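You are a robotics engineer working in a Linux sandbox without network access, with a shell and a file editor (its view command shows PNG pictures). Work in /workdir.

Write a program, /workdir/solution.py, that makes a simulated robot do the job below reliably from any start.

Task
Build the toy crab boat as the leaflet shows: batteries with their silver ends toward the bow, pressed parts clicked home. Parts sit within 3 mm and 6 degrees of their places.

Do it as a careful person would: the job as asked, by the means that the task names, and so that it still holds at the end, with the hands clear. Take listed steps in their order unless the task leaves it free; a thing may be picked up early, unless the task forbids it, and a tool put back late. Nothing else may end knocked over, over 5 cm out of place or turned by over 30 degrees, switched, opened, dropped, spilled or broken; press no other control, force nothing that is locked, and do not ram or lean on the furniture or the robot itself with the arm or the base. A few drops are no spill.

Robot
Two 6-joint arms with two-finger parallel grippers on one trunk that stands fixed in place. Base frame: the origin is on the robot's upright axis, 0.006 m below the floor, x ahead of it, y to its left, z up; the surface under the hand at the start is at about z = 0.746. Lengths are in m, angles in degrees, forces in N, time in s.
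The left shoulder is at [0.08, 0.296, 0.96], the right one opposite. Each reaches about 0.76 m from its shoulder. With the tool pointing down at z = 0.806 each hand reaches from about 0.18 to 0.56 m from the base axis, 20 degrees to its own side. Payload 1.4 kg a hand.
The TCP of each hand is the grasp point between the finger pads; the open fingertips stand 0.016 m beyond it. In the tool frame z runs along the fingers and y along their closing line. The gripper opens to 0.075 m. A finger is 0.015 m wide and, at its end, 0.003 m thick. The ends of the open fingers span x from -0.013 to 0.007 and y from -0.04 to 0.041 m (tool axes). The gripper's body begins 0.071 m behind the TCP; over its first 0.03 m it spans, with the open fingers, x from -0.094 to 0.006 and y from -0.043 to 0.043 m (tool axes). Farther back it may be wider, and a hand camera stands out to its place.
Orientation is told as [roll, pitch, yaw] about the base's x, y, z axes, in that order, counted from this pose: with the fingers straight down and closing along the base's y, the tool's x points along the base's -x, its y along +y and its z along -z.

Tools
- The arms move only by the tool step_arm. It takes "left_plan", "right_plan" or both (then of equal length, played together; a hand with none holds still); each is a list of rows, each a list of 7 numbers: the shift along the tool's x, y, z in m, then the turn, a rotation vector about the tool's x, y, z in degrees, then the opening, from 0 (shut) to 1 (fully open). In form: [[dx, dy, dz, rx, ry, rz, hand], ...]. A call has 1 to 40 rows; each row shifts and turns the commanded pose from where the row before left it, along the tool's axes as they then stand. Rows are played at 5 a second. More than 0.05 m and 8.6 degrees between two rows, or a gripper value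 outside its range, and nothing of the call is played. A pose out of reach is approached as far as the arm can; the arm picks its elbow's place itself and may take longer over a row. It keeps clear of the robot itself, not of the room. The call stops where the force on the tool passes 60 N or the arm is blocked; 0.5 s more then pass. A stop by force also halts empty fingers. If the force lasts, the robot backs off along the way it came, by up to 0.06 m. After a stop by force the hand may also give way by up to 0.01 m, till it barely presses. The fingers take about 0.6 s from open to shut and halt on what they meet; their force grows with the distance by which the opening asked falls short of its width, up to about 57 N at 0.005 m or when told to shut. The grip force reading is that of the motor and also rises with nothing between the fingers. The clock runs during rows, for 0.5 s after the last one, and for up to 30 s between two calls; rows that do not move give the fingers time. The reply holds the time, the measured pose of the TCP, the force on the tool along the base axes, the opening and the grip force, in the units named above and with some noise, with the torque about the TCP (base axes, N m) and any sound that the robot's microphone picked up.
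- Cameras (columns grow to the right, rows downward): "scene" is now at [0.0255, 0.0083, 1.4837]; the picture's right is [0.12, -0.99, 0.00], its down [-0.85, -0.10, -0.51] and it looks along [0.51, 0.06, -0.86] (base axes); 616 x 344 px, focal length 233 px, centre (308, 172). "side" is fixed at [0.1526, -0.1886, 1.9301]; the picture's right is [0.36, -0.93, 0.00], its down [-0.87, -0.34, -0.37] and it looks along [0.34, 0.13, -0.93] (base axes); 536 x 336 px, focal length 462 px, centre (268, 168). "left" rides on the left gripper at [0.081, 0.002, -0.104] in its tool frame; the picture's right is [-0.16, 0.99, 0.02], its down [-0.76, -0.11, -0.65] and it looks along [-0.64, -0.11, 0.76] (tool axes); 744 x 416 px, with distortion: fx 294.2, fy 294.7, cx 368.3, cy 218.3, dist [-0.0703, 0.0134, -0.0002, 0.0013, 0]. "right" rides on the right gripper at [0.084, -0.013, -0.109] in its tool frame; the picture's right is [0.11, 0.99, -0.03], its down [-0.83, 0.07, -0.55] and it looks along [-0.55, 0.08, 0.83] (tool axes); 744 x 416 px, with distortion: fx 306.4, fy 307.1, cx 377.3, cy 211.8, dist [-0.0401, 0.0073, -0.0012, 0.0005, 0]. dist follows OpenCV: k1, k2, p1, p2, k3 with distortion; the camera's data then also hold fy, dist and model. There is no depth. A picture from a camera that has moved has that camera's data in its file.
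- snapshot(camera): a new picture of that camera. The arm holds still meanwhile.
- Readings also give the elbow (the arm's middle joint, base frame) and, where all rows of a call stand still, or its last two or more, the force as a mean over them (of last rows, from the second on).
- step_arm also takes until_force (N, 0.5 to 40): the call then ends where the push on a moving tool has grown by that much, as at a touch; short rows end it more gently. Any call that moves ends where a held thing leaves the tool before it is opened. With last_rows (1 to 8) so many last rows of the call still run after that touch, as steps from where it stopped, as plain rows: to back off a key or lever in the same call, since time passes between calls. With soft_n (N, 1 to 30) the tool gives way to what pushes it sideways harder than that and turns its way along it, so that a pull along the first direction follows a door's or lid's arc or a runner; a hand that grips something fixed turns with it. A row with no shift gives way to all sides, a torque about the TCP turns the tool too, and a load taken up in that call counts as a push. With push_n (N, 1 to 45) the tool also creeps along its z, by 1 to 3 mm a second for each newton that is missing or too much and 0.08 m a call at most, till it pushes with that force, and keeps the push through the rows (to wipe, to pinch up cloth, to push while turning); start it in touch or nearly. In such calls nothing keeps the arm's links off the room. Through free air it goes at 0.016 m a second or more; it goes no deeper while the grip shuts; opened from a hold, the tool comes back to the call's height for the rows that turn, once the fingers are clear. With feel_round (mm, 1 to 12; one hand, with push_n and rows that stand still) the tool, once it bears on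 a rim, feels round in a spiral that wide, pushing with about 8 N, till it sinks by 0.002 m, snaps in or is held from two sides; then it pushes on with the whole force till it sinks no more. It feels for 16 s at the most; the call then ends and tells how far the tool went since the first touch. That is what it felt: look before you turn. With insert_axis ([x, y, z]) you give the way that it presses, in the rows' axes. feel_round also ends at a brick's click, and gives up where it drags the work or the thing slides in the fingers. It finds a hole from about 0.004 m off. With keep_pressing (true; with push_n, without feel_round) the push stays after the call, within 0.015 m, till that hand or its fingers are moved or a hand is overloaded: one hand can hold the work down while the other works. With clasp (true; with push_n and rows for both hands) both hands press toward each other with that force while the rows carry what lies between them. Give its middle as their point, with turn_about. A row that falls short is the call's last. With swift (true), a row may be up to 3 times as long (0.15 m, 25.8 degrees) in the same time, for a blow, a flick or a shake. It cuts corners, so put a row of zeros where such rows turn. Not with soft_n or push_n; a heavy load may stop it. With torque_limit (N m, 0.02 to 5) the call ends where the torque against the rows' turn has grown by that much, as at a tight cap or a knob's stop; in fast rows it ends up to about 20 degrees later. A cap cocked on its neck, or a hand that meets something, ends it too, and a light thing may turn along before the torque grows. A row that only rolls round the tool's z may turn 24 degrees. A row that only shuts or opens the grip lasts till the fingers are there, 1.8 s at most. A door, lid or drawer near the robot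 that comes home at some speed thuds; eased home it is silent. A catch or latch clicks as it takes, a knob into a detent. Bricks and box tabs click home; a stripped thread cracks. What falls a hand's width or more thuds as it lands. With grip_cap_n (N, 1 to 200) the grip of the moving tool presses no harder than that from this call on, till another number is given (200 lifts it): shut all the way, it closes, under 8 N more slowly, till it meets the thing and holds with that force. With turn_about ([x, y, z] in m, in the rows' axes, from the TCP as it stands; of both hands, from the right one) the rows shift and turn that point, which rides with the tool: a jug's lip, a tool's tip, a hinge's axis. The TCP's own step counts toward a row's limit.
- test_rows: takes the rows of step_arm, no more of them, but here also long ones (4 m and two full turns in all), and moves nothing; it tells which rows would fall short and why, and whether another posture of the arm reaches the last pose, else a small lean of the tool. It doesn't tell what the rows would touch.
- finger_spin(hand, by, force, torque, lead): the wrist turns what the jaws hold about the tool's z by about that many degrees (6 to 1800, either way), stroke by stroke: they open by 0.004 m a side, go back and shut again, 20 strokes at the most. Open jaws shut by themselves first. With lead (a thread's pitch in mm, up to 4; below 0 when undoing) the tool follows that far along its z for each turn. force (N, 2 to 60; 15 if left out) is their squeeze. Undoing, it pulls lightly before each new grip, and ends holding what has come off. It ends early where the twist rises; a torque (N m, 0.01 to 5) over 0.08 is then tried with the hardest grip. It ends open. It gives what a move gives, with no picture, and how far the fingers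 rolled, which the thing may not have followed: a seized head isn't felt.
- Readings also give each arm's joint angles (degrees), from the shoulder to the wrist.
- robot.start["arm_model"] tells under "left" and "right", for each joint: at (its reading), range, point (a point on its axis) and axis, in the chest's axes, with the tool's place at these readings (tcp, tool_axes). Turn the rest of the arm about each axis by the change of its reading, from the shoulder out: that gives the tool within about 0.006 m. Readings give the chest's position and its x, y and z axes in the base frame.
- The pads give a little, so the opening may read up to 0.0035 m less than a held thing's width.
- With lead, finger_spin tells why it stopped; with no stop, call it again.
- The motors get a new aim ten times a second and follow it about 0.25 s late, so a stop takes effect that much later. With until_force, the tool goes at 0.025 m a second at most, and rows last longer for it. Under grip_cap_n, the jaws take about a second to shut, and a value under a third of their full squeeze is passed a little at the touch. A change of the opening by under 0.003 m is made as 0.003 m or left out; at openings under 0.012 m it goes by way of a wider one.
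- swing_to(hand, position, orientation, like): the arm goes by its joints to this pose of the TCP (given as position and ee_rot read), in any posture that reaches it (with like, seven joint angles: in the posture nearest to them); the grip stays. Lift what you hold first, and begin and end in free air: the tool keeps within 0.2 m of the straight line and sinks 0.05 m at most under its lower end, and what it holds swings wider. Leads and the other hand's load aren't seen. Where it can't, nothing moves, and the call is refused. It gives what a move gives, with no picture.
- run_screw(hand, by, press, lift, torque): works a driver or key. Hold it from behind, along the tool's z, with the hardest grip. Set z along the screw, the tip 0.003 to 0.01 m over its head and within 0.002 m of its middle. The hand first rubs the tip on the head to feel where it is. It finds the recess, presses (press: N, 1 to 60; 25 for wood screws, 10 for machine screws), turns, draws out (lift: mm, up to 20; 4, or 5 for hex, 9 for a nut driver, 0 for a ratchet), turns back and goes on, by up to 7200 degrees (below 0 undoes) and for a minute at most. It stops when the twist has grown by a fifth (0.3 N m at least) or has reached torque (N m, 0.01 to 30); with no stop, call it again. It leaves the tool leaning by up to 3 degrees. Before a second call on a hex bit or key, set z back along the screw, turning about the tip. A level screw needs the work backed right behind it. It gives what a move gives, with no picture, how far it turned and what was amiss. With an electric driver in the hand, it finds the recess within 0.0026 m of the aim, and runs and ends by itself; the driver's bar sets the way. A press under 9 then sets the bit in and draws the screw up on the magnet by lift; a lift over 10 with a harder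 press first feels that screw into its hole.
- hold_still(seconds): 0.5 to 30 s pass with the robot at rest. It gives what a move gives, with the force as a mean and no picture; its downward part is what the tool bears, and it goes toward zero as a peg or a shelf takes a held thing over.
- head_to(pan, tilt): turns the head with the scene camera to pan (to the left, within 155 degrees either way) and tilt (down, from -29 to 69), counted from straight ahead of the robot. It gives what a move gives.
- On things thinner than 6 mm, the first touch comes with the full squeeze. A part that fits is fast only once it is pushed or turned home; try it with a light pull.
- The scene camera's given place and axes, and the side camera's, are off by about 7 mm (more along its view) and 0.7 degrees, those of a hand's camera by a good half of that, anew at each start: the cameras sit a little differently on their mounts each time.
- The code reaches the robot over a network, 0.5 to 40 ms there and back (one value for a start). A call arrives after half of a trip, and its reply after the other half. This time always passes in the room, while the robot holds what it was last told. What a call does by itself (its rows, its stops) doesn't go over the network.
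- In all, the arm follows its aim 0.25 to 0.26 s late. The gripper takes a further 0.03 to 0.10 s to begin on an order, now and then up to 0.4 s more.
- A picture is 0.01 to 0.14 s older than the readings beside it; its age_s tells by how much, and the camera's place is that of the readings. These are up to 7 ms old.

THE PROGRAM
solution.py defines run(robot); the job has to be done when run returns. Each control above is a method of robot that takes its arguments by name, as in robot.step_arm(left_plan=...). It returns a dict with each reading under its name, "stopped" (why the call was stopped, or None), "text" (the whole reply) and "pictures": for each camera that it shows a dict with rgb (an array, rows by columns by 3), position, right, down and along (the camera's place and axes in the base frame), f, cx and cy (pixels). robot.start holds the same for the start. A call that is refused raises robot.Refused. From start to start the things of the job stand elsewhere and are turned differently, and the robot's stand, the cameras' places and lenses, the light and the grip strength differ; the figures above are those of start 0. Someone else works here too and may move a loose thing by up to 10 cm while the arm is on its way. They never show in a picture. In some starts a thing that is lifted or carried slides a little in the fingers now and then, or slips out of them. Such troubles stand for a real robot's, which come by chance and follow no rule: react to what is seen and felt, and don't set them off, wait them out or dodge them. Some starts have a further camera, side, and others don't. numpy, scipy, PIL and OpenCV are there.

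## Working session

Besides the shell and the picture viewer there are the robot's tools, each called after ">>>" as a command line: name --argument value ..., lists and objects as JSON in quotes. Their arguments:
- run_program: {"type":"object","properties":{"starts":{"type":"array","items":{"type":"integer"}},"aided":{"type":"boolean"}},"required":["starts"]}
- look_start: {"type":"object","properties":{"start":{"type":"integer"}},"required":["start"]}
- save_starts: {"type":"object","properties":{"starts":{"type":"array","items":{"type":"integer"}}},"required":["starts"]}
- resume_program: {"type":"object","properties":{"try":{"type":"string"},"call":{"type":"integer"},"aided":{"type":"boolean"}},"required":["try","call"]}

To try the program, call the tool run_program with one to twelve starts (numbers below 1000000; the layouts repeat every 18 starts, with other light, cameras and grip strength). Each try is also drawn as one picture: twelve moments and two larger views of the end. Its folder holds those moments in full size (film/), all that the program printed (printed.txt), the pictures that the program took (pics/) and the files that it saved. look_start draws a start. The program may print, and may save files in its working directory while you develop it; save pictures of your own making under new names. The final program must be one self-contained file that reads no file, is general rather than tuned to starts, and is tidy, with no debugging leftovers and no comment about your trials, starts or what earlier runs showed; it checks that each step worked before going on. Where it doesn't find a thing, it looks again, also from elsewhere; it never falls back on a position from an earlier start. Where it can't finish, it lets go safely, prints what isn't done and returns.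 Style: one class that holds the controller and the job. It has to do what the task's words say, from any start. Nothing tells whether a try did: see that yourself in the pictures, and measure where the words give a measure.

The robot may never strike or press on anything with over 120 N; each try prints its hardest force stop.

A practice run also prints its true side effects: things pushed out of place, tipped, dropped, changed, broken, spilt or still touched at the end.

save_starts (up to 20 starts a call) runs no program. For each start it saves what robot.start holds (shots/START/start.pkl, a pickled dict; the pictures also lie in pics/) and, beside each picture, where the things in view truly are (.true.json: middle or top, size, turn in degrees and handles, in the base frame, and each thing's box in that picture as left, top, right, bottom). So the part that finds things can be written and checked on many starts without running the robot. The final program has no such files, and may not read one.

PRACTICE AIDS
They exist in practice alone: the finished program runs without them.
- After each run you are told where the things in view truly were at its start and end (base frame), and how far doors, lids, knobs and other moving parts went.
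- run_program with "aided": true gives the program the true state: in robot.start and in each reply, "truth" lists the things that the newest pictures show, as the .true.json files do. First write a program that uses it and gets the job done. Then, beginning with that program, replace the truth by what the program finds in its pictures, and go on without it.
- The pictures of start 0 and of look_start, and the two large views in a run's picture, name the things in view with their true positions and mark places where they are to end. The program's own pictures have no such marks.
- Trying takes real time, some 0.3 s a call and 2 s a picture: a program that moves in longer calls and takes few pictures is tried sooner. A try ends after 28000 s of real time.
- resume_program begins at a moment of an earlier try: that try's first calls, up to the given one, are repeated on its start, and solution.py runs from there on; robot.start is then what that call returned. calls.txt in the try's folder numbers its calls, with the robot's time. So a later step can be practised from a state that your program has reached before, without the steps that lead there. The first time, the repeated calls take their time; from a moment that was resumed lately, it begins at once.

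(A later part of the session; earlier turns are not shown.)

```bash
cd /workdir; cat src/40_edges.py src/45_find.py
```

```text
# ---------------------------------------------------------------- fitting shapes to pictures

def tint(rgb, white):
    """Brightness, redness and yellowness of colours, where white is the table's colour."""
    red, green, blue = np.moveaxis(rgb / np.float32(white), -1, 0)
    total = red + green + blue + 0.3
    return np.stack([np.log(total / 3.3), (red - green) / total, ((red + green) / 2 - blue) / total], -1)


def paint_distance(tints, paints):
    """Squared distance of tints from paints, in units of each paint's spread."""
    table = np.array(list(PAINTS.values()), np.float32)
    hue = unit(table[:, 1:3] + 1e-6).astype(np.float32)[paints]
    off, spread = tints - table[paints, :3], table[paints, 3:]
    return ((off[..., 0] / spread[..., 0]) ** 2 + (dot(off[..., 1:], hue) / spread[..., 1]) ** 2
            + ((off[..., 1] * hue[..., 1] - off[..., 2] * hue[..., 0]) / spread[..., 2]) ** 2)


def cast(eye, ways, bodies):
    """What rays from one point meet first: its distance, normal, paint and the body's index (-1 for none)."""
    nearness, normal = np.full(len(ways), 1e-6), np.zeros((len(ways), 3))
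    paint, owner = np.zeros(len(ways), int), np.full(len(ways), -1)
    for number, body in enumerate(bodies):
        mesh, rot = body.mesh, body.pose[:3, :3]
        origin = (eye - body.pose[:3, 3]) @ rot
        toward = mesh.middle - origin
        reach = toward @ toward - mesh.radius ** 2
        rays = np.flatnonzero(ways @ (rot @ toward) > np.sqrt(reach)) if reach > 0 else np.arange(len(ways))
        if not len(rays):
            continue
        corners = mesh.corners - origin
        height = dot(mesh.normals, corners[mesh.faces[:, 0]])
        front = np.flatnonzero(height < -1e-6)
        if not len(front):
            continue
        triangles, local = corners[mesh.faces[front].T], (ways[rays] @ rot).astype(np.float32)
        near = local @ (mesh.normals[front] / height[front, None]).T.astype(np.float32)
        for side in unit(np.cross(triangles, triangles[[1, 2, 0]])).astype(np.float32):
            near *= local @ side.T <= 1e-6
        face = near.argmax(1)
        near = near[np.arange(len(rays)), face]
        closer = near > nearness[rays]
        rays, face = rays[closer], front[face[closer]]
        nearness[rays], normal[rays], paint[rays], owner[rays] = near[closer], mesh.normals[face] @ rot.T, mesh.paints[face], number
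    return 1 / nearness, normal, paint, owner


def visible_edges(view, body, scene, most=260, focus=None):
    """Points along the edges of a body that should show in a picture, with the paints on their two sides."""
    mesh, to_camera, eye = body.mesh, inverse(view.pose) @ body.pose, view.pose[:3, 3]
    corners = carry(to_camera, mesh.corners)
    facing = (dot(mesh.normals @ to_camera[:3, :3].T, corners[mesh.faces[:, 0]]) < 0)[mesh.beside].sum(1)
    chosen = (facing == 1) | (mesh.marked & (facing == 2))
    edges = mesh.edges[chosen]
    a, b = corners[edges.T]
    run = np.cumsum(np.r_[0, length(unit(a) - unit(b)) * view.focal[0]])
    steps = np.arange(0.7, run[-1], max(2.0, run[-1] / most / 4))
    edge = np.searchsorted(run, steps) - 1
    share = (steps - run[edge]) / np.diff(run)[edge]
    points, along = a[edge] + share[:, None] * (b - a)[edge], unit(b - a)[edge]
    kept = np.flatnonzero((points[:, 2] > 25) & in_picture(view, to_pixels(view, points), 4))
    if focus is not None:
        kept = kept[length(carry(view.pose, points[kept]) - focus) < 75]
    kept = kept[np.linspace(0, len(kept), min(most, len(kept)), endpoint=False).astype(int)]
    points, along = points[kept], along[kept]
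    sight, aside = unit(points), unit(np.cross(points, along)) / view.focal[0]
    ways = unit(sight + np.array([0, -1.3, 1.3])[:, None, None] * aside).reshape(-1, 3) @ view.pose[:3, :3].T
    reach, normal, paint, _ = (np.reshape(x, (3, len(points)) + x.shape[1:]) for x in cast(eye, ways, scene + view.robot))
    shows = (paint[1] != paint[2]) | (dot(normal[1], normal[2]) < 0.85)
    own = mesh.paints[mesh.beside[chosen][edge[kept]]]
    shows &= (facing[chosen][edge[kept]] == 1) | (np.sort(own, 1) == np.sort(paint[1:].T, 1)).all(1)
    shows &= (reach[0] > length(points) - 0.5) & (paint != PAINT["robot"]).all(0)
    return Record(points=carry(inverse(to_camera), points[shows]), along=along[shows] @ to_camera[:3, :3],
                  paints=paint[1:, shows].T, ends=edges[edge[kept[shows]]], share=share[kept[shows]])


def edge_candidates(view, place, edges, reach):
    """Searches the picture across each edge point: the search lines, and where and how well edges fit on them."""
    to_camera = inverse(view.pose) @ place
    pixels = to_pixels(view, carry(to_camera, edges.points))
    along = unit(to_pixels(view, carry(to_camera, edges.points + 0.05 * edges.along)) - pixels)
    across = along[:, ::-1] * (-1, 1)
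    steps = np.arange(-2 * int(reach) - 5, 2 * int(reach) + 6) / 2
    line = pixels[:, None] + steps[:, None] * across[:, None]
    colour = sum(sample(view.rgb, line + offset * along[:, None]).astype(np.float32) for offset in (-1, 0, 1)) / 3
    slope = length(colour[:, 4:] + colour[:, 3:-1] - colour[:, 1:-3] - colour[:, :-4]) / 3
    before, peak, after = slope[:, :-2], slope[:, 1:-1], slope[:, 2:]
    tints = tint(colour, view.white)
    worth = (peak > before) * (peak >= after) * peak ** 2 / (peak ** 2 + 64)
    for side, part in enumerate((tints[:, :-6], tints[:, 6:])):
        worth = worth * (0.1 + 0.9 / (1 + (paint_distance(part, edges.paints[:, side, None]) / 12) ** 2))
    offset = steps[3:-3] + np.clip((after - before) / np.maximum(2 * (2 * peak - before - after), 1e-3), -1, 1) / 2
    best = np.argsort(-worth, 1)[:, :4]
    return across, dot(pixels, across)[:, None] + np.take_along_axis(offset, best, 1), np.take_along_axis(worth, best, 1)


def edge_errors(line, blur):
    """For each edge point: how far off the picture's edge is, its weight, its fit, and its gradient in space."""
    view = line.view
    local = carry(inverse(view.pose) @ line.body.pose, line.edges.points * line.stretch)
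    probes = dot(to_pixels(view, local + np.vstack([np.zeros(3), 0.01 * np.eye(3)])[:, None]), line.across)
    off = line.spots - probes[0][:, None]
    like = line.worth * np.exp(-0.5 * (off / blur) ** 2)
    total = like.sum(1)
    return (like * off).sum(1) / (total + 1e-9), total / (total + 0.25), like.max(1), local, 100 * (probes[1:] - probes[0]).T


def fit_edges(views, scene, thing=None, spread=None, anchors=(), carrier=None, reaches=(6, 3), stretch=1e-6, focus=None):
    """Moves a thing, and the cameras by their slack, till the edges of the thing and the anchors meet the pictures'.

    spread is the covariance of the thing's pose, about its middle and along its own axes; it counts from the
    carrier, if that is the view of the hand that holds it. Gives how well the edges fit, for each body."""
    bodies = ([thing] if thing else []) + list(anchors)
    size, grown = 7 + 6 * len(views), 1.0
    prior, moved = np.eye(size), np.zeros(size)
    prior[6:, 6:] = np.diag(np.concatenate([[stretch]] + [view.slack for view in views]) ** -2)
    if thing:
        prior[:6, :6], pivot = np.linalg.inv(spread), shift(*thing.mesh.middle)
    for reach in reaches:
        lines = []
        for (number, view), body in itertools.product(enumerate(views), bodies):
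            edges = visible_edges(view, body, scene, 900 if body.mesh.radius > 90 else 300, None if body is thing else focus)
            if len(edges.points) > 3:
                edges.points = edges.points * (grown if body is thing else 1)
                across, spots, worth = edge_candidates(view, body.pose, edges, reach)
                lines.append(Record(view=view, column=7 + 6 * number, body=body, edges=edges, across=across,
                                    spots=spots, worth=worth, stretch=1.0))
        for blur in np.geomspace(max(reach / 2, 1), max(reach / 5, 0.7), 5):
            normal, pull = prior.copy(), -prior @ moved
            for line in lines:
                line.error, line.weight, line.fit, local, gradient = edge_errors(line, blur)
                rows = np.zeros((len(local), size))
                riders = [(line.column, line.view.pose, -1)]
                if line.body is thing:
                    riders += [(0, thing.pose @ pivot, 1)]
                    riders += [(7 + 6 * n, view.pose, 1) for n, view in enumerate(views) if view is carrier]
                    rows[:, 6] = dot(gradient, local - carry(inverse(line.view.pose), thing.pose[:3, 3]))
                for column, frame, sign in riders:
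                    into = inverse(frame) @ line.view.pose
                    push = sign * gradient @ into[:3, :3].T
                    rows[:, column:column + 6] += np.hstack([push, np.cross(carry(into, local), push)])
                weight = line.weight / blur ** 2 / (1 + line.weight.sum() / 150)
                normal, pull = normal + rows.T @ (rows * weight[:, None]), pull + rows.T @ (weight * line.error)
            change = np.linalg.solve(normal, pull)
            moved += change
            if thing:
                thing.pose, grown = thing.pose @ pivot @ nudge(change[:6]) @ inverse(pivot), grown * (1 + change[6])
            for line in lines:
                line.stretch *= 1 + change[6] * (line.body is thing)
            for view, step in zip(views, nudge(change[7:].reshape(-1, 6))):
                if view is carrier:
                    thing.pose = view.pose @ step @ inverse(view.pose) @ thing.pose
                view.pose = view.pose @ step
    fits = [np.concatenate([[]] + [line.fit for line in lines if line.body is body]) for body in bodies]
    return Record(scores=[fit.sum() / (len(fit) + 5) for fit in fits], counts=[len(fit) for fit in fits],
                  spread=np.linalg.inv(normal)[:6, :6], grown=grown, lines=lines)


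def upright_spread(place, level, height, lean, swing):
    """A pose's covariance along its own axes, from spreads that are given about the room's vertical."""
    into = np.kron(np.eye(2), place[:3, :3].T)
    return into @ np.diag([level, level, height, *np.radians([lean, lean, swing])]) ** 2 @ into.T
# ---------------------------------------------------------------- finding things

# From here on places count from the table: z is 0 on its top, while x and y are about those of the robot.
TABLE = Record(kind="table", mesh=mesh_of([block("table", 500, -50, 900, 1700, -20, -4)]), pose=np.eye(4))
BIG = ("hull", "deck", "rack")
SHADES = np.stack(np.meshgrid(*[np.arange(2, 256, 4, dtype=np.float32)] * 3, indexing="ij"), -1).reshape(-1, 3)


def grid(low, high, step, z=0.0):
    x, y = np.meshgrid(np.arange(low[0], high[0], step), np.arange(low[1], high[1], step), indexing="ij")
    return np.stack([x, y, 0.0 * x + z], -1)


def plane_pose(points, share):
    """The nearly level plane that has the given share of the points below it."""
    rows = np.c_[points[:, :2] - (500, 0), np.ones(len(points))]
    plane = np.array([0, 0, np.quantile(points[:, 2], share)])
    for blur in np.geomspace(15, 4, 60):
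        off = points[:, 2] - rows @ plane
        weight = np.where(off > 0, share, 1 - share) / np.maximum(abs(off), 0.2) / (1 + (off / blur / 2) ** 4)
        plane = np.linalg.solve(rows.T @ (rows * weight[:, None]) + np.diag([300, 300, 0]), rows.T @ (weight * points[:, 2]))
    return shift(500, 0, plane[2]) @ nudge([0, 0, 0, plane[1], -plane[0], 0]) @ shift(-500)


def find_leaflet(marks, rng):
    """The leaning board behind the work, as a solid wedge, from the marks of its print."""
    marks = marks[(abs(marks[:, 0] - 800) < 260) & (abs(marks[:, 1]) < 750) & (abs(marks[:, 2] - 170) < 160)]
    if len(marks) < 20:
        return None
    a, b, c = marks[rng.integers(len(marks), size=(3, 600))]
    normals = unit(np.cross(b - a, c - a))
    on = (abs(normals @ marks.T - dot(normals, a)[:, None]) < 3) & (abs(abs(normals[:, 2:]) - 0.5) < 0.25)
    sheet = marks[on[on.sum(1).argmax()]]
    if len(sheet) < 20:
        return None
    normal = np.linalg.svd(sheet - sheet.mean(0), full_matrices=False)[2][2]
    normal *= np.sign(normal[2])
    back = -unit(normal * (1, 1, 0))
    place = pose(at=back * (normal @ sheet.mean(0)) / (normal @ back)) @ turn(Z, heading(back))
    along = np.sort(carry(inverse(place), sheet)[:, 1])
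    along = max(np.split(along, np.flatnonzero(np.diff(along) > 70) + 1), key=len)
    lean = 310 * normal[2] / length(normal[:2])
    wedge = slab("any", [(0, 0), (lean + 30, 0), (lean + 30, 310), (lean, 310)], -along[-1] - 25, 25 - along[0], ALONG_Y)
    return Record(kind="leaflet", mesh=mesh_of([wedge]), pose=place)


def silhouette(view, bodies):
    """The pixels that bodies cover."""
    mask = np.zeros(view.rgb.shape[:2], np.uint8)
    for body in bodies:
        into = inverse(view.pose) @ body.pose
        corners = carry(into, body.mesh.corners)
        faces = body.mesh.faces
        faces = faces[(dot(body.mesh.normals @ into[:3, :3].T, corners[faces[:, 0]]) < 0) & (corners[faces, 2] > 2).all(1)]
        for triangle in np.round(to_pixels(view, corners)).astype(np.int32)[faces]:
            cv2.fillConvexPoly(mask, triangle, 1)
    return cv2.dilate(mask, np.ones((5, 5), np.uint8)) > 0


def in_sight(view, points, bodies, border=4):
    """Which points a picture shows, with none of the bodies and nothing of the robot in front of them."""
    local = carry(inverse(view.pose), points)
    seen = (local[:, 2] > 30) & in_picture(view, to_pixels(view, local), border)
    eye = view.pose[:3, 3]
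    seen[seen] = cast(eye, unit(points[seen] - eye), bodies + view.robot)[0] > length(local[seen]) - 1
    return seen


def table_white(views):
    """The table's colour in one camera's pictures."""
    points = grid((330, -550), (700, 450), 15).reshape(-1, 3)
    colours = np.vstack([sample(view.rgb, to_pixels(view, carry(inverse(view.pose), points)))[in_sight(view, points, [])]
                         for view in views]).astype(float)
    return np.median(colours[colours.min(1) > 0.72 * colours.max(1)], 0)


def paint_odds(white):
    """For each paint and colour, the log odds in front of the table, of the big things and of the room."""
    tints = tint(SHADES, white)
    odds = np.array([np.exp(-0.5 * paint_distance(tints, number)) / np.prod(paint[3:], dtype=np.float32) + 25
                     for number, paint in enumerate(PAINTS.values())])
    kit = sum(share * odds[PAINT[name]] for name, share in
              (("wood", .6), ("slipway", .1), ("table", .1), ("brown", .1), ("blue", .05), ("black", .05)))
    table = 12 + odds[PAINT["table"]] * (0.2 + np.exp(-0.5 * (tints[:, 0] / 0.12) ** 2))
    return np.hstack([np.log(odds / table), np.log(odds / kit),
                      np.log(odds / 100).clip(max=0.3), 0 * odds[:, :1]]).clip(-3, 3)


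def index_colours(view, top, scene):
    """Notes for each pixel its column in paint_odds and the doubled direction of the edges near it.

    The robot, and the small things that are known, count for nothing."""
    big = [body for body in scene if body.kind in BIG]
    small = [body for body in scene if body.kind in DESIGNS and body.kind not in BIG]
    rows, columns = view.rgb.shape[:2]
    ways = to_rays(view, grid((1.5, 1.5), (columns, rows), 4)[..., :2].swapaxes(0, 1)) @ view.pose[:3, :3].T
    ground = view.pose[:3, 3] + ways * view.pose[2, 3] / np.maximum(-ways[:, 2:], 1e-3)
    room = cv2.resize(inside(top, ground).reshape(rows // 4, -1), (columns, rows)) < 0
    room |= silhouette(view, [body for body in scene if body.kind == "leaflet"])
    code = (view.rgb >> 2).astype(np.int32) @ np.int32([4096, 64, 1])
    code += len(SHADES) * np.where(silhouette(view, big), 1, 2 * room)
    code[silhouette(view, view.robot + small)] = code[[0, -1]] = code[:, [0, -1]] = 3 * len(SHADES)
    slope = cv2.Sobel(view.rgb, cv2.CV_32F, 1, 0) + 1j * cv2.Sobel(view.rgb, cv2.CV_32F, 0, 1)
    grain = -(slope ** 2).sum(2) / ((abs(slope) ** 2).sum(2) + 9000) * (code < 2 * len(SHADES))
    grain = cv2.GaussianBlur(np.float32(np.dstack([grain.real, grain.imag])), None, 2)
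    view.code, view.grain = code, np.int8(127 * grain)


def pixel_cells(view, local):
    rows, columns = view.code.shape
    pixels = (to_pixels(view, local) + 0.5).astype(np.int32)
    return pixels[..., 1].clip(0, rows - 1), pixels[..., 0].clip(0, columns - 1)


def paint_votes(view, local, paints):
    return view.odds[paints, view.code[pixel_cells(view, local)]]


def edge_votes(view, local, along):
    """How well the picture's edges run along the given directions, at points in the camera's axes."""
    x, y = np.moveaxis(unit(along[..., :2] * local[..., 2:] - local[..., :2] * along[..., 2:]), -1, 0)
    grain = view.grain[pixel_cells(view, local)]
    return (grain[..., 0] * (x * x - y * y) + grain[..., 1] * (2 * x * y)) / 127


def bare_share(views, points, bodies, darkest):
    """For each point, the share of its pictures in which it has the table's colour; nan where none shows it."""
    bare, total = np.zeros(len(points)), np.zeros(len(points))
    for view in views:
        seen = in_sight(view, points, bodies)
        local = carry(inverse(view.pose), points[seen])
        tints = tint(sample(view.rgb, to_pixels(view, local)), view.white)
        bare[seen] += ((tints[:, 0] > darkest) & (length(tints[:, 1:]) < 0.035)) / length(local) ** 2
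        total[seen] += 1 / length(local) ** 2
    return bare / np.where(total > 0, total, np.nan)


def find_table_top(views):
    """The corners of the table's top."""
    points = grid((100, -1000), (1000, 900), 10)
    bare = bare_share(views, points.reshape(-1, 3), [], -0.4).reshape(points.shape[:2]) > 0.7
    patches = ndimage.label(ndimage.binary_opening(bare, iterations=2))[0]
    sizes = np.bincount(patches.ravel()) * (np.arange(patches.max() + 1) > 0)
    inner = np.bincount(patches[(abs(points[..., 0] - 550) < 200) & (abs(points[..., 1] + 50) < 450)], minlength=len(sizes))
    return cv2.boxPoints(cv2.minAreaRect(np.float32(points[((sizes > 0) & (inner > 100))[patches], :2]))).astype(float)


def inside(corners, points):
    """How far points lie inside a convex outline."""
    sides = unit(np.roll(corners, -1, 0) - corners)[:, ::-1] * (-1, 1)
    sides *= np.sign(dot(sides, corners.mean(0) - corners))[:, None]
    return (points[..., :2] @ sides.T - dot(sides, corners)).min(-1)


def ground_under(points, bodies):
    """The height of the highest surface over each point, and the index of its body."""
    heights, owners = np.zeros(len(points)), np.full(len(points), -1)
    for number, body in enumerate(bodies):
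        eye = carry(body.pose, body.mesh.middle) + 4000 * Z
        ways = unit(points * (1, 1, 0) + 20 * Z - eye)
        tops = eye[2] + ways[:, 2] * cast(eye, ways, [body])[0]
        owners[tops > heights] = number
        heights = np.maximum(heights, tops)
    return heights, owners


def view_ranks(views, points, bodies, count):
    """For each view and point, whether it is among the nearest so many views that show the point."""
    far = np.array([np.where(in_sight(view, points, bodies, 8), length(points - view.pose[:3, 3]), np.inf)
                    for view in views])
    return (far.argsort(0).argsort(0) < count) & np.isfinite(far)


def nearest_views(views, point, bodies, count):
    return [view for view, good in zip(views, view_ranks(views, point[None], bodies, count)[:, 0]) if good]


def rough_score(views, chosen, mesh, poses, count):
    """How much of the pictures a shape explains by its colours and creases, for groups of poses and their views."""
    points, faces = surface_points(mesh, count)
    a, b = mesh.corners[mesh.edges[mesh.marked].T]
    run = np.cumsum(length(b - a))
    spacing = 2 * run[-1] / count
    steps = np.arange(spacing / 2, run[-1] * (15 < mesh.radius < 90), spacing)
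    edge = np.searchsorted(run, steps)
    along = unit(b - a)[edge]
    points = np.float32(np.vstack([points, b[edge] - (run[edge] - steps)[:, None] * along]))
    beside = mesh.normals[mesh.beside[mesh.marked][edge].T]
    score = np.zeros(poses.shape[:2])
    for view, groups in zip(views, chosen):
        for group in np.array_split(np.flatnonzero(groups), groups.sum() * poses.shape[1] * count // 60000 + 1):
            into = np.float32(inverse(view.pose) @ poses[group])
            local, eye = carry(into, points), -(unit(into[..., None, :3, 3]) @ into[..., :3, :3])[..., 0, :]
            colours = paint_votes(view, local[..., :count, :], mesh.paints[faces])
            edges = edge_votes(view, local[..., count:, :], along @ into[..., :3, :3].swapaxes(-1, -2))
            score[group] += dot(np.maximum(eye @ mesh.normals[faces].T, 0), colours) * mesh.areas.sum() / count
            score[group] += dot(np.maximum(eye @ beside[0].T, eye @ beside[1].T) > 0, edges) * spacing * min(mesh.radius - 8, 25)
    return score / np.maximum(chosen.sum(0), 1)[:, None]


def painted_spots(views, chosen, mesh, spots, most):
    """The indices of the spots round which the pictures show most of a shape's colours."""
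    votes = np.zeros(len(spots))
    for view, good in zip(views, chosen):
        local = carry(inverse(view.pose), spots[good] + 6 * Z)
        votes[good] += paint_votes(view, local[:, None], np.unique(mesh.paints)).max(1)
        votes[good] += length(view.grain[pixel_cells(view, local)] / 30)
    votes = np.r_[np.maximum(votes / np.maximum(chosen.sum(0), 1), 0) ** 2, 0]
    return np.argsort(-votes[cKDTree(spots).query(spots, 21, distance_upper_bound=10)[1]].sum(1))[:most]


def likely_poses(views, thing, spots, bodies, rests, rng, count, lean):
    """The poses over the spots in which the thing's colours best match the pictures, and their scores."""
    mesh, big, long = thing.mesh, thing.kind in BIG, thing.mesh.radius > 55
    chosen = view_ranks(views, spots + 10 * Z, bodies, 8 if long else 4)
    if not big:
        kept = painted_spots(views, chosen, mesh, spots, 100 * count)
        spots, chosen = spots[kept], chosen[:, kept]
    yaws, same = turn(Z, np.arange(0, 360, 10 if long else 18)), lookalikes(thing, 30)
    poses = pose(at=spots)[:, None] @ pairs(yaws, rests)
    score = rough_score(views, chosen, mesh, poses, 120 if long else 50)
    starts = []
    for _ in range(2 * count):
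        spot, way = np.unravel_index(score.argmax(), score.shape)
        starts.append((spot, way))
        rivals = sum(length(spots[other] - spots[spot]) < min(1.5 * mesh.radius, 70) for other, lying in starts
                     if lying % len(rests) == way % len(rests))
        alike = apart(poses[0, :, None], poses[0, way] @ same)[1].min(1) < 40
        alike[way % len(rests)::len(rests)] |= rivals > 4
        score[np.ix_(length(spots - spots[spot]) < min(1.5 * mesh.radius, 60), alike)] = -np.inf
    poses, chosen = poses[tuple(np.transpose(starts))], chosen[:, [spot for spot, _ in starts]]
    for size in (1, 1, 0.6, 0.4, 0.25):
        steps = rng.normal(size=(40, 6)) * size * [3 + 4 * big, 3 + 4 * big, lean / 4, *np.radians([lean, lean, 10 - 6 * long])]
        steps[0] = 0
        middles = pose(at=carry(poses, mesh.middle))
        tries = middles[:, None] @ nudge(steps) @ (inverse(middles) @ poses)[:, None]
        score = rough_score(views, chosen, mesh, tries, 500 if long else 250)
        poses, score = tries[np.arange(len(tries)), score.argmax(1)], score.max(1)
    order = []
    for number in np.argsort(-score):
        far, turned = apart(poses[order, None] @ same @ shift(*mesh.middle), poses[number] @ shift(*mesh.middle))
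        if len(order) < count and not ((far < 2 + 6 * big) & (turned < 18)).any():
            order.append(number)
    return poses[order], score[order]


def copies(views):
    return [Record(**vars(view)) for view in views]


def fitted(views, thing, place, scene, lean=0, stretch=1e-6):
    """A rough pose of a thing, fitted to the edges in the nearest pictures."""
    big, trial = thing.kind in BIG, Record(mesh=thing.mesh, pose=place)
    near = copies(nearest_views(views, carry(place, thing.mesh.middle) + 3 * Z, scene, 10 if big else 6))
    raised = carry(place, thing.mesh.corners)[:, 2].min() > 2
    spread = upright_spread(place, 10 if big else 4, 3, max(lean, 6 if raised else 1), 15)
    fit = fit_edges(near, scene + [trial, TABLE], trial, spread, reaches=(20, 12, 6, 3) if big else (6, 3), stretch=stretch)
    return Record(pose=trial.pose, score=fit.scores[0], grown=fit.grown)


def find_thing(views, thing, spots, scene, rests, rng, count=8, lean=0, stretch=1e-6):
    """The best of a thing's likely poses, or None if none fits the pictures' edges."""
    big, best, merit = thing.kind in BIG, None, 0
    for place, rough in zip(*likely_poses(views, thing, spots, scene, rests, rng, count, lean)) if len(spots) else ():
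        if rough <= 0 or merit > (0.5 if big else 0.72) * rough ** 0.2:
            break
        fit = fitted(views, thing, place, scene, lean, stretch)
        if fit.score * rough ** 0.2 > merit:
            best, merit = fit, fit.score * rough ** 0.2
    for swing in ((180, 0) if big else (0, 90, 180, 90, 15, -15)) if best else ():
        middle = pose(at=carry(best.pose, thing.mesh.middle))
        if best.score < 0.62:
            fit = fitted(views, thing, middle @ turn(Z, swing) @ inverse(middle) @ best.pose, scene, lean, stretch)
            best = max(best, fit, key=lambda one: one.score)
    return best if best and best.score > 0.36 else None


def open_spots(views, top, scene, low, high, step):
    """Places on the table or the rack where the pictures show something that isn't known yet."""
    points = grid(low, high, step)
    flat = points.reshape(-1, 3)
    heights, owners = ground_under(flat, scene)
    on_rack = np.array([body.kind == "rack" for body in scene] + [False])[owners]
    usable = ((heights < 10) & ~np.array([body.kind == "deck" for body in scene] + [False])[owners] | on_rack)
    usable &= inside(top, flat) > 0
    flat[:, 2] = np.where(on_rack, np.minimum(heights, 7), heights)
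    covered = np.zeros(len(flat), bool)
    covered[usable] = bare_share(views, flat[usable] + 4 * Z, scene, -0.23) < 0.4
    covered = ndimage.binary_dilation(covered.reshape(points.shape[:2])).ravel()
    return flat[covered & usable]
```

```bash
cd /workdir; cat src/50_plan.py
```

```text
# ---------------------------------------------------------------- keeping clear

def finger_balls():
    balls, z = [], 14.5
    while z > FINGER[0, 0]:
        aft, fore, inner, outer = (np.interp(z, FINGER[:, 0], column) for column in FINGER.T[1:])
        radius = max((outer - inner) / 2, 1.4)
        spacing = 1.2 * radius + 2.2
        balls += [(x, inner + radius, z, radius)
                  for x in np.linspace(aft + radius - 1, fore - radius + 0.5, int((fore - aft) / spacing) + 1)]
        z -= spacing
    return np.array(balls)


# Balls are rows of x, y, z and radius.
FINGER_BALLS = finger_balls()
PALM_BALLS = np.array([(x, y, -78, 19) for x in (-77, -55, -33, -11) for y in (-26, 0, 26)]
                      + [(-44, 0, z, 36) for z in (-110, -140, -170)] + [(x, 0, -120, 15) for x in range(10, 91, 20)])
LINK_BALLS = {2: np.array([(x, 0, 60, 44) for x in (50, 100, 150, 200, 245)] + [(0, 0, 0, 50)]),
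              3: np.array([(0, 0, -40, 40), (35, 0, -74, 36), (-35, 0, -74, 36)])}
TRUNK_MESH = mesh_of([block("robot", -40, 0, 320, 800, 700, 900), block("robot", -30, 0, 160, 160, 900, 1550),
                      *[rod("robot", 60, 900, 1020, shift(65, y)) for y in (-300, 300)]])


def obstacles_of(bodies):
    """Search trees of points on the bodies' surfaces, a fine and a coarse one."""
    fine, coarse = [], []
    for body in bodies:
        mesh, plain = body.mesh, body.mesh.paints.max() <= PAINT["robot"]
        if not hasattr(mesh, "dots"):
            mesh.dots = [surface_points(mesh, int(mesh.areas.sum() / (150 if plain else area)) + 9)[0] for area in (2.5, 30)]
        fine.append(carry(body.pose, mesh.dots[0]))
        coarse.append(carry(body.pose, mesh.dots[1]))
    return [cKDTree(np.vstack(points), balanced_tree=False) for points in (fine, coarse)]


def hand_balls(arm, opening, rough=False):
    """The hand, in the tool's frame."""
    finger = FINGER_BALLS + (0, opening / 2, 0, 0)
    if rough:
        finger = np.vstack([finger[finger[:, 3] < 5][::4] + (0, 0, 0, 1), finger[finger[:, 3] >= 5]])
    finger = np.vstack([finger, [(x, opening / 2 + 16, -66, 10) for x in (-84, -57, -31, -4)]])
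    return np.vstack([finger, finger * (1, -1, 1, 1), PALM_BALLS, np.r_[carry(arm.mount, (0, 0, -14)), 16]])


def ball_room(obstacles, poses, balls, enough):
    """For each pose, the least distance of the balls from the table and the obstacles, up to enough."""
    centres, radii = carry(poses, balls[:, :3]), balls[:, 3]
    room = np.minimum((centres[..., 2] - radii + 2 * (radii < 2)).min(-1), enough)
    for low, high in ((25, 60), (5, 25), (0, 5)):
        sized, free = (radii > low) & (radii <= high), room > 0
        if sized.any():
            far = obstacles[low > 0].query(centres[free][:, sized], distance_upper_bound=radii[sized].max() + enough)[0]
            room[free] = np.minimum(room[free], (far - radii[sized]).min(-1))
    return room


def arm_room(arm, obstacles, postures, opening, enough):
    """For each posture, the least distance of an arm and of what it holds from the obstacles, up to enough."""
    frames, balls = arm_frames(arm.root, postures), hand_balls(arm, opening, True)
    if arm.held:
        count = int(np.clip(arm.held.mesh.areas.sum() / 60, 50, 600))
        balls = np.vstack([balls, np.c_[carry(arm.grasp, surface_points(arm.held.mesh, count)[0]), np.full(count, 2)]])
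    return np.min([ball_room(obstacles, frames[:, link], some, enough)
                   for link, some in {6: balls, **LINK_BALLS}.items()], 0)


def find_way(arm, obstacles, start, goal, opening, rng):
    """Postures from start to goal between which the arm can go straight by its joints, or None."""
    ends = np.array([start, goal])
    at_ends, tips = arm_room(arm, obstacles, ends, opening, 30), tool_pose(arm.root, ends)[:, :3, 3]

    def free(one, two, wanted):
        postures = in_steps([one, two], 14, 4)
        gone = length(tool_pose(arm.root, postures)[:, None, :3, 3] - tips)
        needed = np.minimum((0.7 * at_ends - 1 + 0.2 * gone).min(1), wanted)
        return all((arm_room(arm, obstacles, postures[first::4], opening, 30) >= needed[first::4]).all()
                   for first in (2, 0, 1, 3) if first < len(postures))

    for attempt in range(300):
        wanted = max(28 - attempt / 8, 12)
        lifts = np.outer(rng.uniform(0, min(4 * attempt, 45), 2), (0, -1, 0, 0, 0, 0))
        over = ends + lifts + rng.normal(size=(2, 6)) * np.clip(attempt / 4 - 4, 0, 22)
        if attempt % 3 == 2:
            over[:, 3:] = over[rng.integers(2), 3:]
        if (joint_room(over - arm.faults[0]) >= min(0, joint_room(ends - arm.faults[0]).min())).all():
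            if free(*over, wanted) and free(start, over[0], wanted) and free(over[1], goal, wanted):
                return np.array([start, *over, goal]) if attempt else ends
    return None


def posture_cost(arm, tools):
    """How awkward tool poses are for an arm; infinite where they are out of its reach."""
    joints = solve_arm(arm.root, tools) - arm.faults[0]
    room = np.minimum(joint_room(joints), np.minimum(72 - abs(joints[..., 4]), 220 - joints[..., 2] - joints[..., 3]))
    return np.where(room > 1, 24 / (abs(room) + 3) + (joints[..., 4] / 45) ** 4, np.inf)


# ---------------------------------------------------------------- grips

def all_round(centre, width, cost=0, ways=range(0, 180, 15)):
    return [(centre, turn(Z, way)[:3, 0], width, cost) for way in ways]


# Where a part can be held: the point between the pads, the closing line, the width, and a cost.
HOLDS = {
    "ballast": [((0, 0, 12), Y, 23.6, 0), ((0, 0, 12), X, 53.6, 0), ((0, 0, 7.6), Z, 15.3, 1)],
    "motor": [((0, 0, 12), Y, 22.8, 0), ((0, 0, 17), X, 29, 6), ((0, 0, 9), Z, 17, 1)],
    "battery": [((0, 0, 0), Y, 13.6, 0), ((0, 0, 0), X, 48.4, 3)],
    "rudder": all_round((0, 0, 34), 13.4, 0, (90,)) + all_round((0, 0, 34), 13.4, 1, (45, 60, 75, 105, 120, 135))
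              + [((-20, 0, 27), Y, 3.6, 3), ((-27, 0, 18), Y, 3.6, 4), ((1, 0, 30.2), Z, 23.7, 2)],
    "deck": [((46.1, 0, 13), X, 49.4, 1), ((32, 0, 13), Y, 43.2, 3), ((-13.1, 0, 16), Y, 46.6, 0)],
    "creel": [((0, 0, 18), Y, 38.4, 0), ((0, 0, 11.5), X, 30, 4)],
    "drum": [((0, 0, 0), X, 17.4, 0)],
    "hatch": all_round((0, 0, 15), 11.6) + [((0, 0, 7), X, 34.1, 3), ((0, 0, 7), Y, 40, 3)],
    "mast": all_round((0, 0, 10), 15.8, 0) + all_round((0, 0, 32), 7.1, 1) + all_round((0, 0, 65), 6.5, 2),
    "ring": [((0, 0, 5.8), X, 35, 0)],
    "wheelhouse": [((0, 0, 33), Y, 50.2, 0), ((0, 0, 33), X, 56.2, 0.5), ((0, 0, 21), Z, 41.8, 2),
                   *[((0, y, 35), Y, 3.3, 3) for y in (-23.4, 23.4)], *[((x, 0, 35), X, 3.3, 3) for x in (-26.4, 26.4)]],
    "roof": all_round((-16.1, 0, 17.5), 11.4, 0.5) + [((0, 0, 8), Y, 55.5, 0)],
    "red light": [((0, 0, 10), X, 12.6, 0)],
    "green light": [((0, 0, 10), X, 12.6, 0)],
    "stack": [((0, 0, 25), X, 21.4, 0)],
}
PAD_X = -2
BACK_OFF = 55


def grips_of(part, scale, arm):
    """The tool poses, in a part's own frame, in which the hand can hold it."""
    body = obstacles_of([Record(mesh=part.mesh, pose=shift(z=1000))])
    depths = np.array([12, 10, 7, 2])
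    hands = pairs(pairs(turn(Y, np.arange(0, 360, 5)), twofold(Z)), shift(-PAD_X, 0, -depths))
    rows = []
    for centre, line, width, cost in HOLDS[part.kind]:
        down = X if line[2] else -Z
        tools = pose(np.stack([np.cross(line, down), line, down], 1), scale * np.array(centre)) @ hands
        fits = np.all([ball_room(body, shift(z=1000) @ tools, hand_balls(arm, scale * width + gap), 2) > least
                       for gap, least in ((3, 0.3), (12, 1))], 0)
        rows += [(tool, scale * width, cost + (depth / 8) ** 2, scale * np.array(centre))
                 for tool, depth in zip(tools[fits], np.resize(depths, len(tools))[fits])]
    return Record(**dict(zip(("tools", "widths", "costs", "centres"), map(np.array, zip(*rows)))))


def grip_options(arm, grips, places, rise, wanted=True):
    """The grips that an arm reaches on a part in any of the places, and can lift it by rise with."""
    upward = places[:, 2, :3] @ grips.tools[:, :3, :3]
    grip, place = np.nonzero((upward[..., 2] < 0.1) & (abs(upward[..., 1]) < 0.62) & np.reshape(wanted, (-1, 1)))
    tools = places[place] @ grips.tools[grip]
    cost = posture_cost(arm, tools) + (angle(tools[:, :3, 2], -Z) / 40) ** 2 + 12 * tools[:, 2, 1] ** 2
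    good = np.isfinite(cost)
    ends = np.array([shift(z=rise) @ tools[good], tools[good] @ shift(z=-BACK_OFF)])
    palm = hand_balls(arm, 30)[-len(PALM_BALLS) - 1:]
    good[good] = np.isfinite(posture_cost(arm, ends)).all(0) & (carry(tools[good], palm[:, :3])[..., 2] > palm[:, 3] + 3).all(1)
    return Record(grip=grip[good], place=places[place[good]], tool=tools[good], cost=cost[good], rise=rise,
                  opening=np.full(good.sum(), np.nan))


def check_option(arm, grips, options, number, obstacles, gaps):
    """Adds to an option's cost how tight it is for the hand, with the best of the gaps beside the part."""
    tool, width = options.tool[number], grips.widths[options.grip[number]]
    room = ball_room(obstacles, shift(z=np.linspace(0, options.rise, 4)) @ tool, hand_balls(arm, width), 12).min()
    best = (np.inf, 0)
    for opening in np.minimum(width + 2 * np.array(gaps), FULL_OPENING) if room > 1.2 else ():
        least = min(room, ball_room(obstacles, tool @ shift(z=[0, -8, -25, -BACK_OFF]), hand_balls(arm, opening), 12).min())
        if least > 1.2:
            best = min(best, (12 / least + 4 * gaps[0] / (opening - width), opening))
    options.cost[number] += best[0]
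    options.opening[number] = best[1]


def plan_move(arm, part, start, goals, rise, obstacles, limit=np.inf):
    """The best way for one arm to take a part from start to one of the goals, if it costs less than limit."""
    grips = part.grips
    take = grip_options(arm, grips, start @ lookalikes(part, 10), LIFT)
    leave = grip_options(arm, grips, goals, rise, np.isin(np.arange(len(grips.costs)), take.grip))
    while len(leave.grip):
        least = np.full((2, len(grips.costs)), np.inf)
        hopes = [options.cost + 3 * np.isnan(options.opening) for options in (take, leave)]
        for row, options, hope in zip(least, (take, leave), hopes):
            np.minimum.at(row, options.grip, hope)
        total = least.sum(0) + grips.costs
        grip = total.argmin()
        if not total[grip] < limit:
            break
        first, second = (np.where(options.grip == grip, hope, np.inf).argmin() for options, hope in zip((take, leave), hopes))
        if np.isnan(leave.opening[second]):
            check_option(arm, grips, leave, second, obstacles, (3.5, 2))
        elif np.isnan(take.opening[first]):
            check_option(arm, grips, take, first, obstacles, (8, 5, 3))
        else:
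            return Record(arm=arm, cost=total[grip], start=take.place[first], goal=leave.place[second],
                          grip=grips.tools[grip], centre=grips.centres[grip], width=grips.widths[grip],
                          openings=(take.opening[first], leave.opening[second]))
    return None


def best_move(arms, part, start, goals, rise, obstacles, limit=np.inf):
    best = None
    for arm in arms:
        best = plan_move(arm, part, start, goals, rise, obstacles, best.cost if best else limit) or best
    return best


def link_costs(arms, part, stops, ends, rise, obstacles):
    """For each stop in the open, about what it costs to move a part between there and one of the ends."""
    grips, costs = part.grips, np.full(len(stops), np.inf)
    for arm in arms:
        options, least = grip_options(arm, grips, ends, rise), np.full(len(grips.costs), np.inf)
        order = np.argsort(options.cost + grips.costs[options.grip])
        for number in np.r_[order[:100], order[100::len(order) // 300 + 1]]:
            if options.cost[number] + 4 < least[options.grip[number]]:
                check_option(arm, grips, options, number, obstacles, (4,))
                least[options.grip[number]] = min(least[options.grip[number]], options.cost[number])
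        for number, stop in enumerate(stops if np.isfinite(least).any() else ()):
            there = grip_options(arm, grips, stop @ lookalikes(part, 20), LIFT, np.isfinite(least))
            costs[number] = np.min(there.cost + (least + grips.costs)[there.grip], initial=costs[number])
    return costs


def free_stops(part, rests, top, obstacles, rng, count):
    """Random poses in which a part can be put down on the table, clear of everything."""
    spots = rng.uniform((250, -480, 0), (600, 480, 0), (30000, 3))
    stops = pose(at=spots) @ turn(Z, rng.uniform(0, 360, len(spots))) @ rests[rng.integers(len(rests), size=len(spots))]
    points, big = surface_points(part.mesh, 150)[0], part.kind in BIG
    stops = stops[inside(top, spots) > 60]
    for some in (points[::25], points):
        placed = carry(stops, some)
        clear = obstacles[1].query(placed * (1, 1, 0.2), distance_upper_bound=18 if big else 35)[0].min(1)
        stops = stops[np.isinf(clear) & (inside(top, placed).min(1) > (-15 if big else 35))][:8 * count]
    return stops[:count]


def reachable_tools(arm, points, rng):
    """Random tool poses that an arm reaches with the end of its pads at each of the points, and their cost."""
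    count = len(points)
    outward = heading(points - arm.root[:3, 3]) + rng.normal(0, 30, count)
    tools = (pose(at=points) @ turn(Z, outward) @ turn(Y, 180 - 70 * np.sqrt(rng.random(count)))
             @ turn(Z, rng.uniform(0, 360, count)) @ shift(-PAD_X, 0, -11))
    cost = posture_cost(arm, tools)
    cost[(carry(tools, PALM_BALLS[:, :3])[..., 2] < PALM_BALLS[:, 3] + 2).any(1)] = np.inf
    return tools[np.isfinite(cost)], cost[np.isfinite(cost)]


def plan_snatch(arm, part, obstacles, rng):
    """A rough grip on a part that lies where no proper one can be had; it will do to carry the part nearer."""
    points, faces = surface_points(part.mesh, int(np.clip(part.mesh.areas.sum() / 3, 800, 3000)))
    normals = part.mesh.normals[faces]
    inner = rng.integers(len(points), size=100000)
    tools, _ = reachable_tools(arm, carry(part.pose, points[inner] - rng.uniform(0, 9, (len(inner), 1)) * normals[inner]), rng)
    found = []
    for tool, half in zip(tools[:4000], itertools.cycle((12, 25, 50))):
        into = inverse(tool) @ part.pose
        x, y, z = carry(into, points).T
        between = (abs(x - PAD_X) < 5) & (abs(y) < half) & (abs(z - 5) < 8)
        if between.sum() < 8:
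            continue
        y, facing, on_pad = y[between], normals[between] @ into[1, :3], np.c_[x, z][between]
        touched = y > y.max() - 0.8, y < y.min() + 0.8
        square = min(facing[touched[0]].max(), -facing[touched[1]].min())
        askew = length(on_pad[touched[0]].mean(0) - on_pad[touched[1]].mean(0)) / (np.ptp(y) + 4)
        if square > 0.75 and np.ptp(y) < 62:
            tool = tool @ shift(y=(y.max() + y.min()) / 2)
            lever = length(carry(inverse(tool) @ part.pose, part.mesh.middle) - (PAD_X, 0, 8))
            found.append((20 * (1 - square) + 3 * askew + 8 * tool[2, 1] ** 2 + lever / 8, tool, np.ptp(y)))
    best, own = None, obstacles_of([part])
    for cost, tool, width in sorted(found, key=lambda option: option[0])[:1200]:
        cost += posture_cost(arm, np.array([tool, shift(z=LIFT) @ tool])).max()
        for opening in np.minimum(width + np.array([10, 18, 28]), FULL_OPENING):
            if cost < (best.cost - 2 if best else np.inf):
                way, balls = tool @ shift(z=[0, -8, -25, -BACK_OFF]), hand_balls(arm, opening)
                room = min(ball_room(obstacles, np.array([*way, shift(z=LIFT) @ tool]), balls, 8).min(),
                           ball_room(own, way, balls, 8).min())
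                if room > 1.5 and (not best or cost + 14 / room < best.cost):
                    best = Record(arm=arm, cost=cost + 14 / room, start=part.pose, grip=inverse(part.pose) @ tool,
                                  centre=None, width=width, openings=(opening, opening))
    return best


def plan_view(arm, points, bodies, obstacles, others, distance, rng):
    """A posture from which an arm's camera sees the points, from another side than the other cameras, or None."""
    count, middle = 12000, points.mean(0)
    toward = unit(rng.normal(size=(count, 3)))
    toward[:, 2] = -abs(toward[:, 2])
    far = distance * rng.uniform(0.8, 2.2, count)
    facing = turn(Z, heading(toward)) @ turn(Y, angle(toward, Z)) @ turn(Z, rng.uniform(0, 360, count))
    aside = rng.uniform((-22, -28), (3, 28), (count, 2))
    cameras = pose(at=middle - far[:, None] * toward) @ facing @ turn(X, aside[:, 0]) @ turn(Y, aside[:, 1])
    tools = cameras @ inverse(arm.mount)
    cost = posture_cost(arm, tools) / 4 + 2 * far / distance + (toward[:, 2] + 0.65) ** 2 * 4 + (toward[:, 2] > -0.25) * 5
    for other in others:
        cost += 4 * (toward @ unit(middle - other)) ** 4
    order = np.argsort(cost)[:min(np.isfinite(cost).sum(), 800)]
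    best = Record(cost=np.inf, posture=None)
    for some in np.array_split(order, 20):
        if not len(some) or cost[some[0]] > best.cost:
            break
        postures = solve_arm(arm.root, tools[some])
        free = arm_room(arm, obstacles, postures, arm.asked, 30) > 24
        for number, posture in zip(some[free], postures[free]):
            view = Record(**vars(arm.lens))
            view.pose, view.robot = cameras[number], arm_bodies(arm_frames(arm.root, posture), arm.asked, arm.mount, True)
            share = in_sight(view, points, bodies, 15).mean()
            if share > 0.2 and cost[number] + 8 * (1 - share) < best.cost:
                best = Record(cost=cost[number] + 8 * (1 - share), posture=posture, arm=arm)
    return best


# ---------------------------------------------------------------- the leaflet's steps

def step(kind, base, at, entry, drop=0):
    """A part, what it sits on and where, how far over its seat it begins to go in, and how far it may sink by itself."""
    return Record(kind=kind, base=base, at=np.array(at), entry=entry, drop=drop)


STEPS = [
    step("ballast", "hull", (58.0, 0, 25.5), 5, 2),
    step("motor", "hull", (-122.2, 0, 25.0), 5, 2),
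    step("battery", "hull", (-66.2, 0, 36), 11.4),
    step("battery", "hull", (-6.1, 0, 36), 11.4),
    step("rudder", "hull", (-190.5, 0, 22.1), 19),
    step("deck", "hull", (0, 0, 69.4), 7.6),
    step("creel", "deck", (-96.2, 0, 4.2), 5.4, 1),
    step("creel", "deck", (-136.3, 0, 4.2), 5.4, 1),
    step("drum", "deck", (-13.1, 0, 19.5), 7),
    step("hatch", "deck", (-54.1, 0, 5.3), 5.7),
    step("ring", "deck", (124.2, 0, 4.2), 15, 4),
    step("mast", "deck", (94.1, 0, 4.2), 12),
    step("wheelhouse", "deck", (46.1, 0, 4.2), 13),
    step("roof", "wheelhouse", (0, 0, 35.3), 6.5),
    step("red light", "roof", (20.1, 18, 10.2), 8.3),
    step("green light", "roof", (20.1, -18, 10.2), 8.3),
    step("stack", "roof", (-16.1, 0, 10.2), 12),
]
LIFT = 40
```

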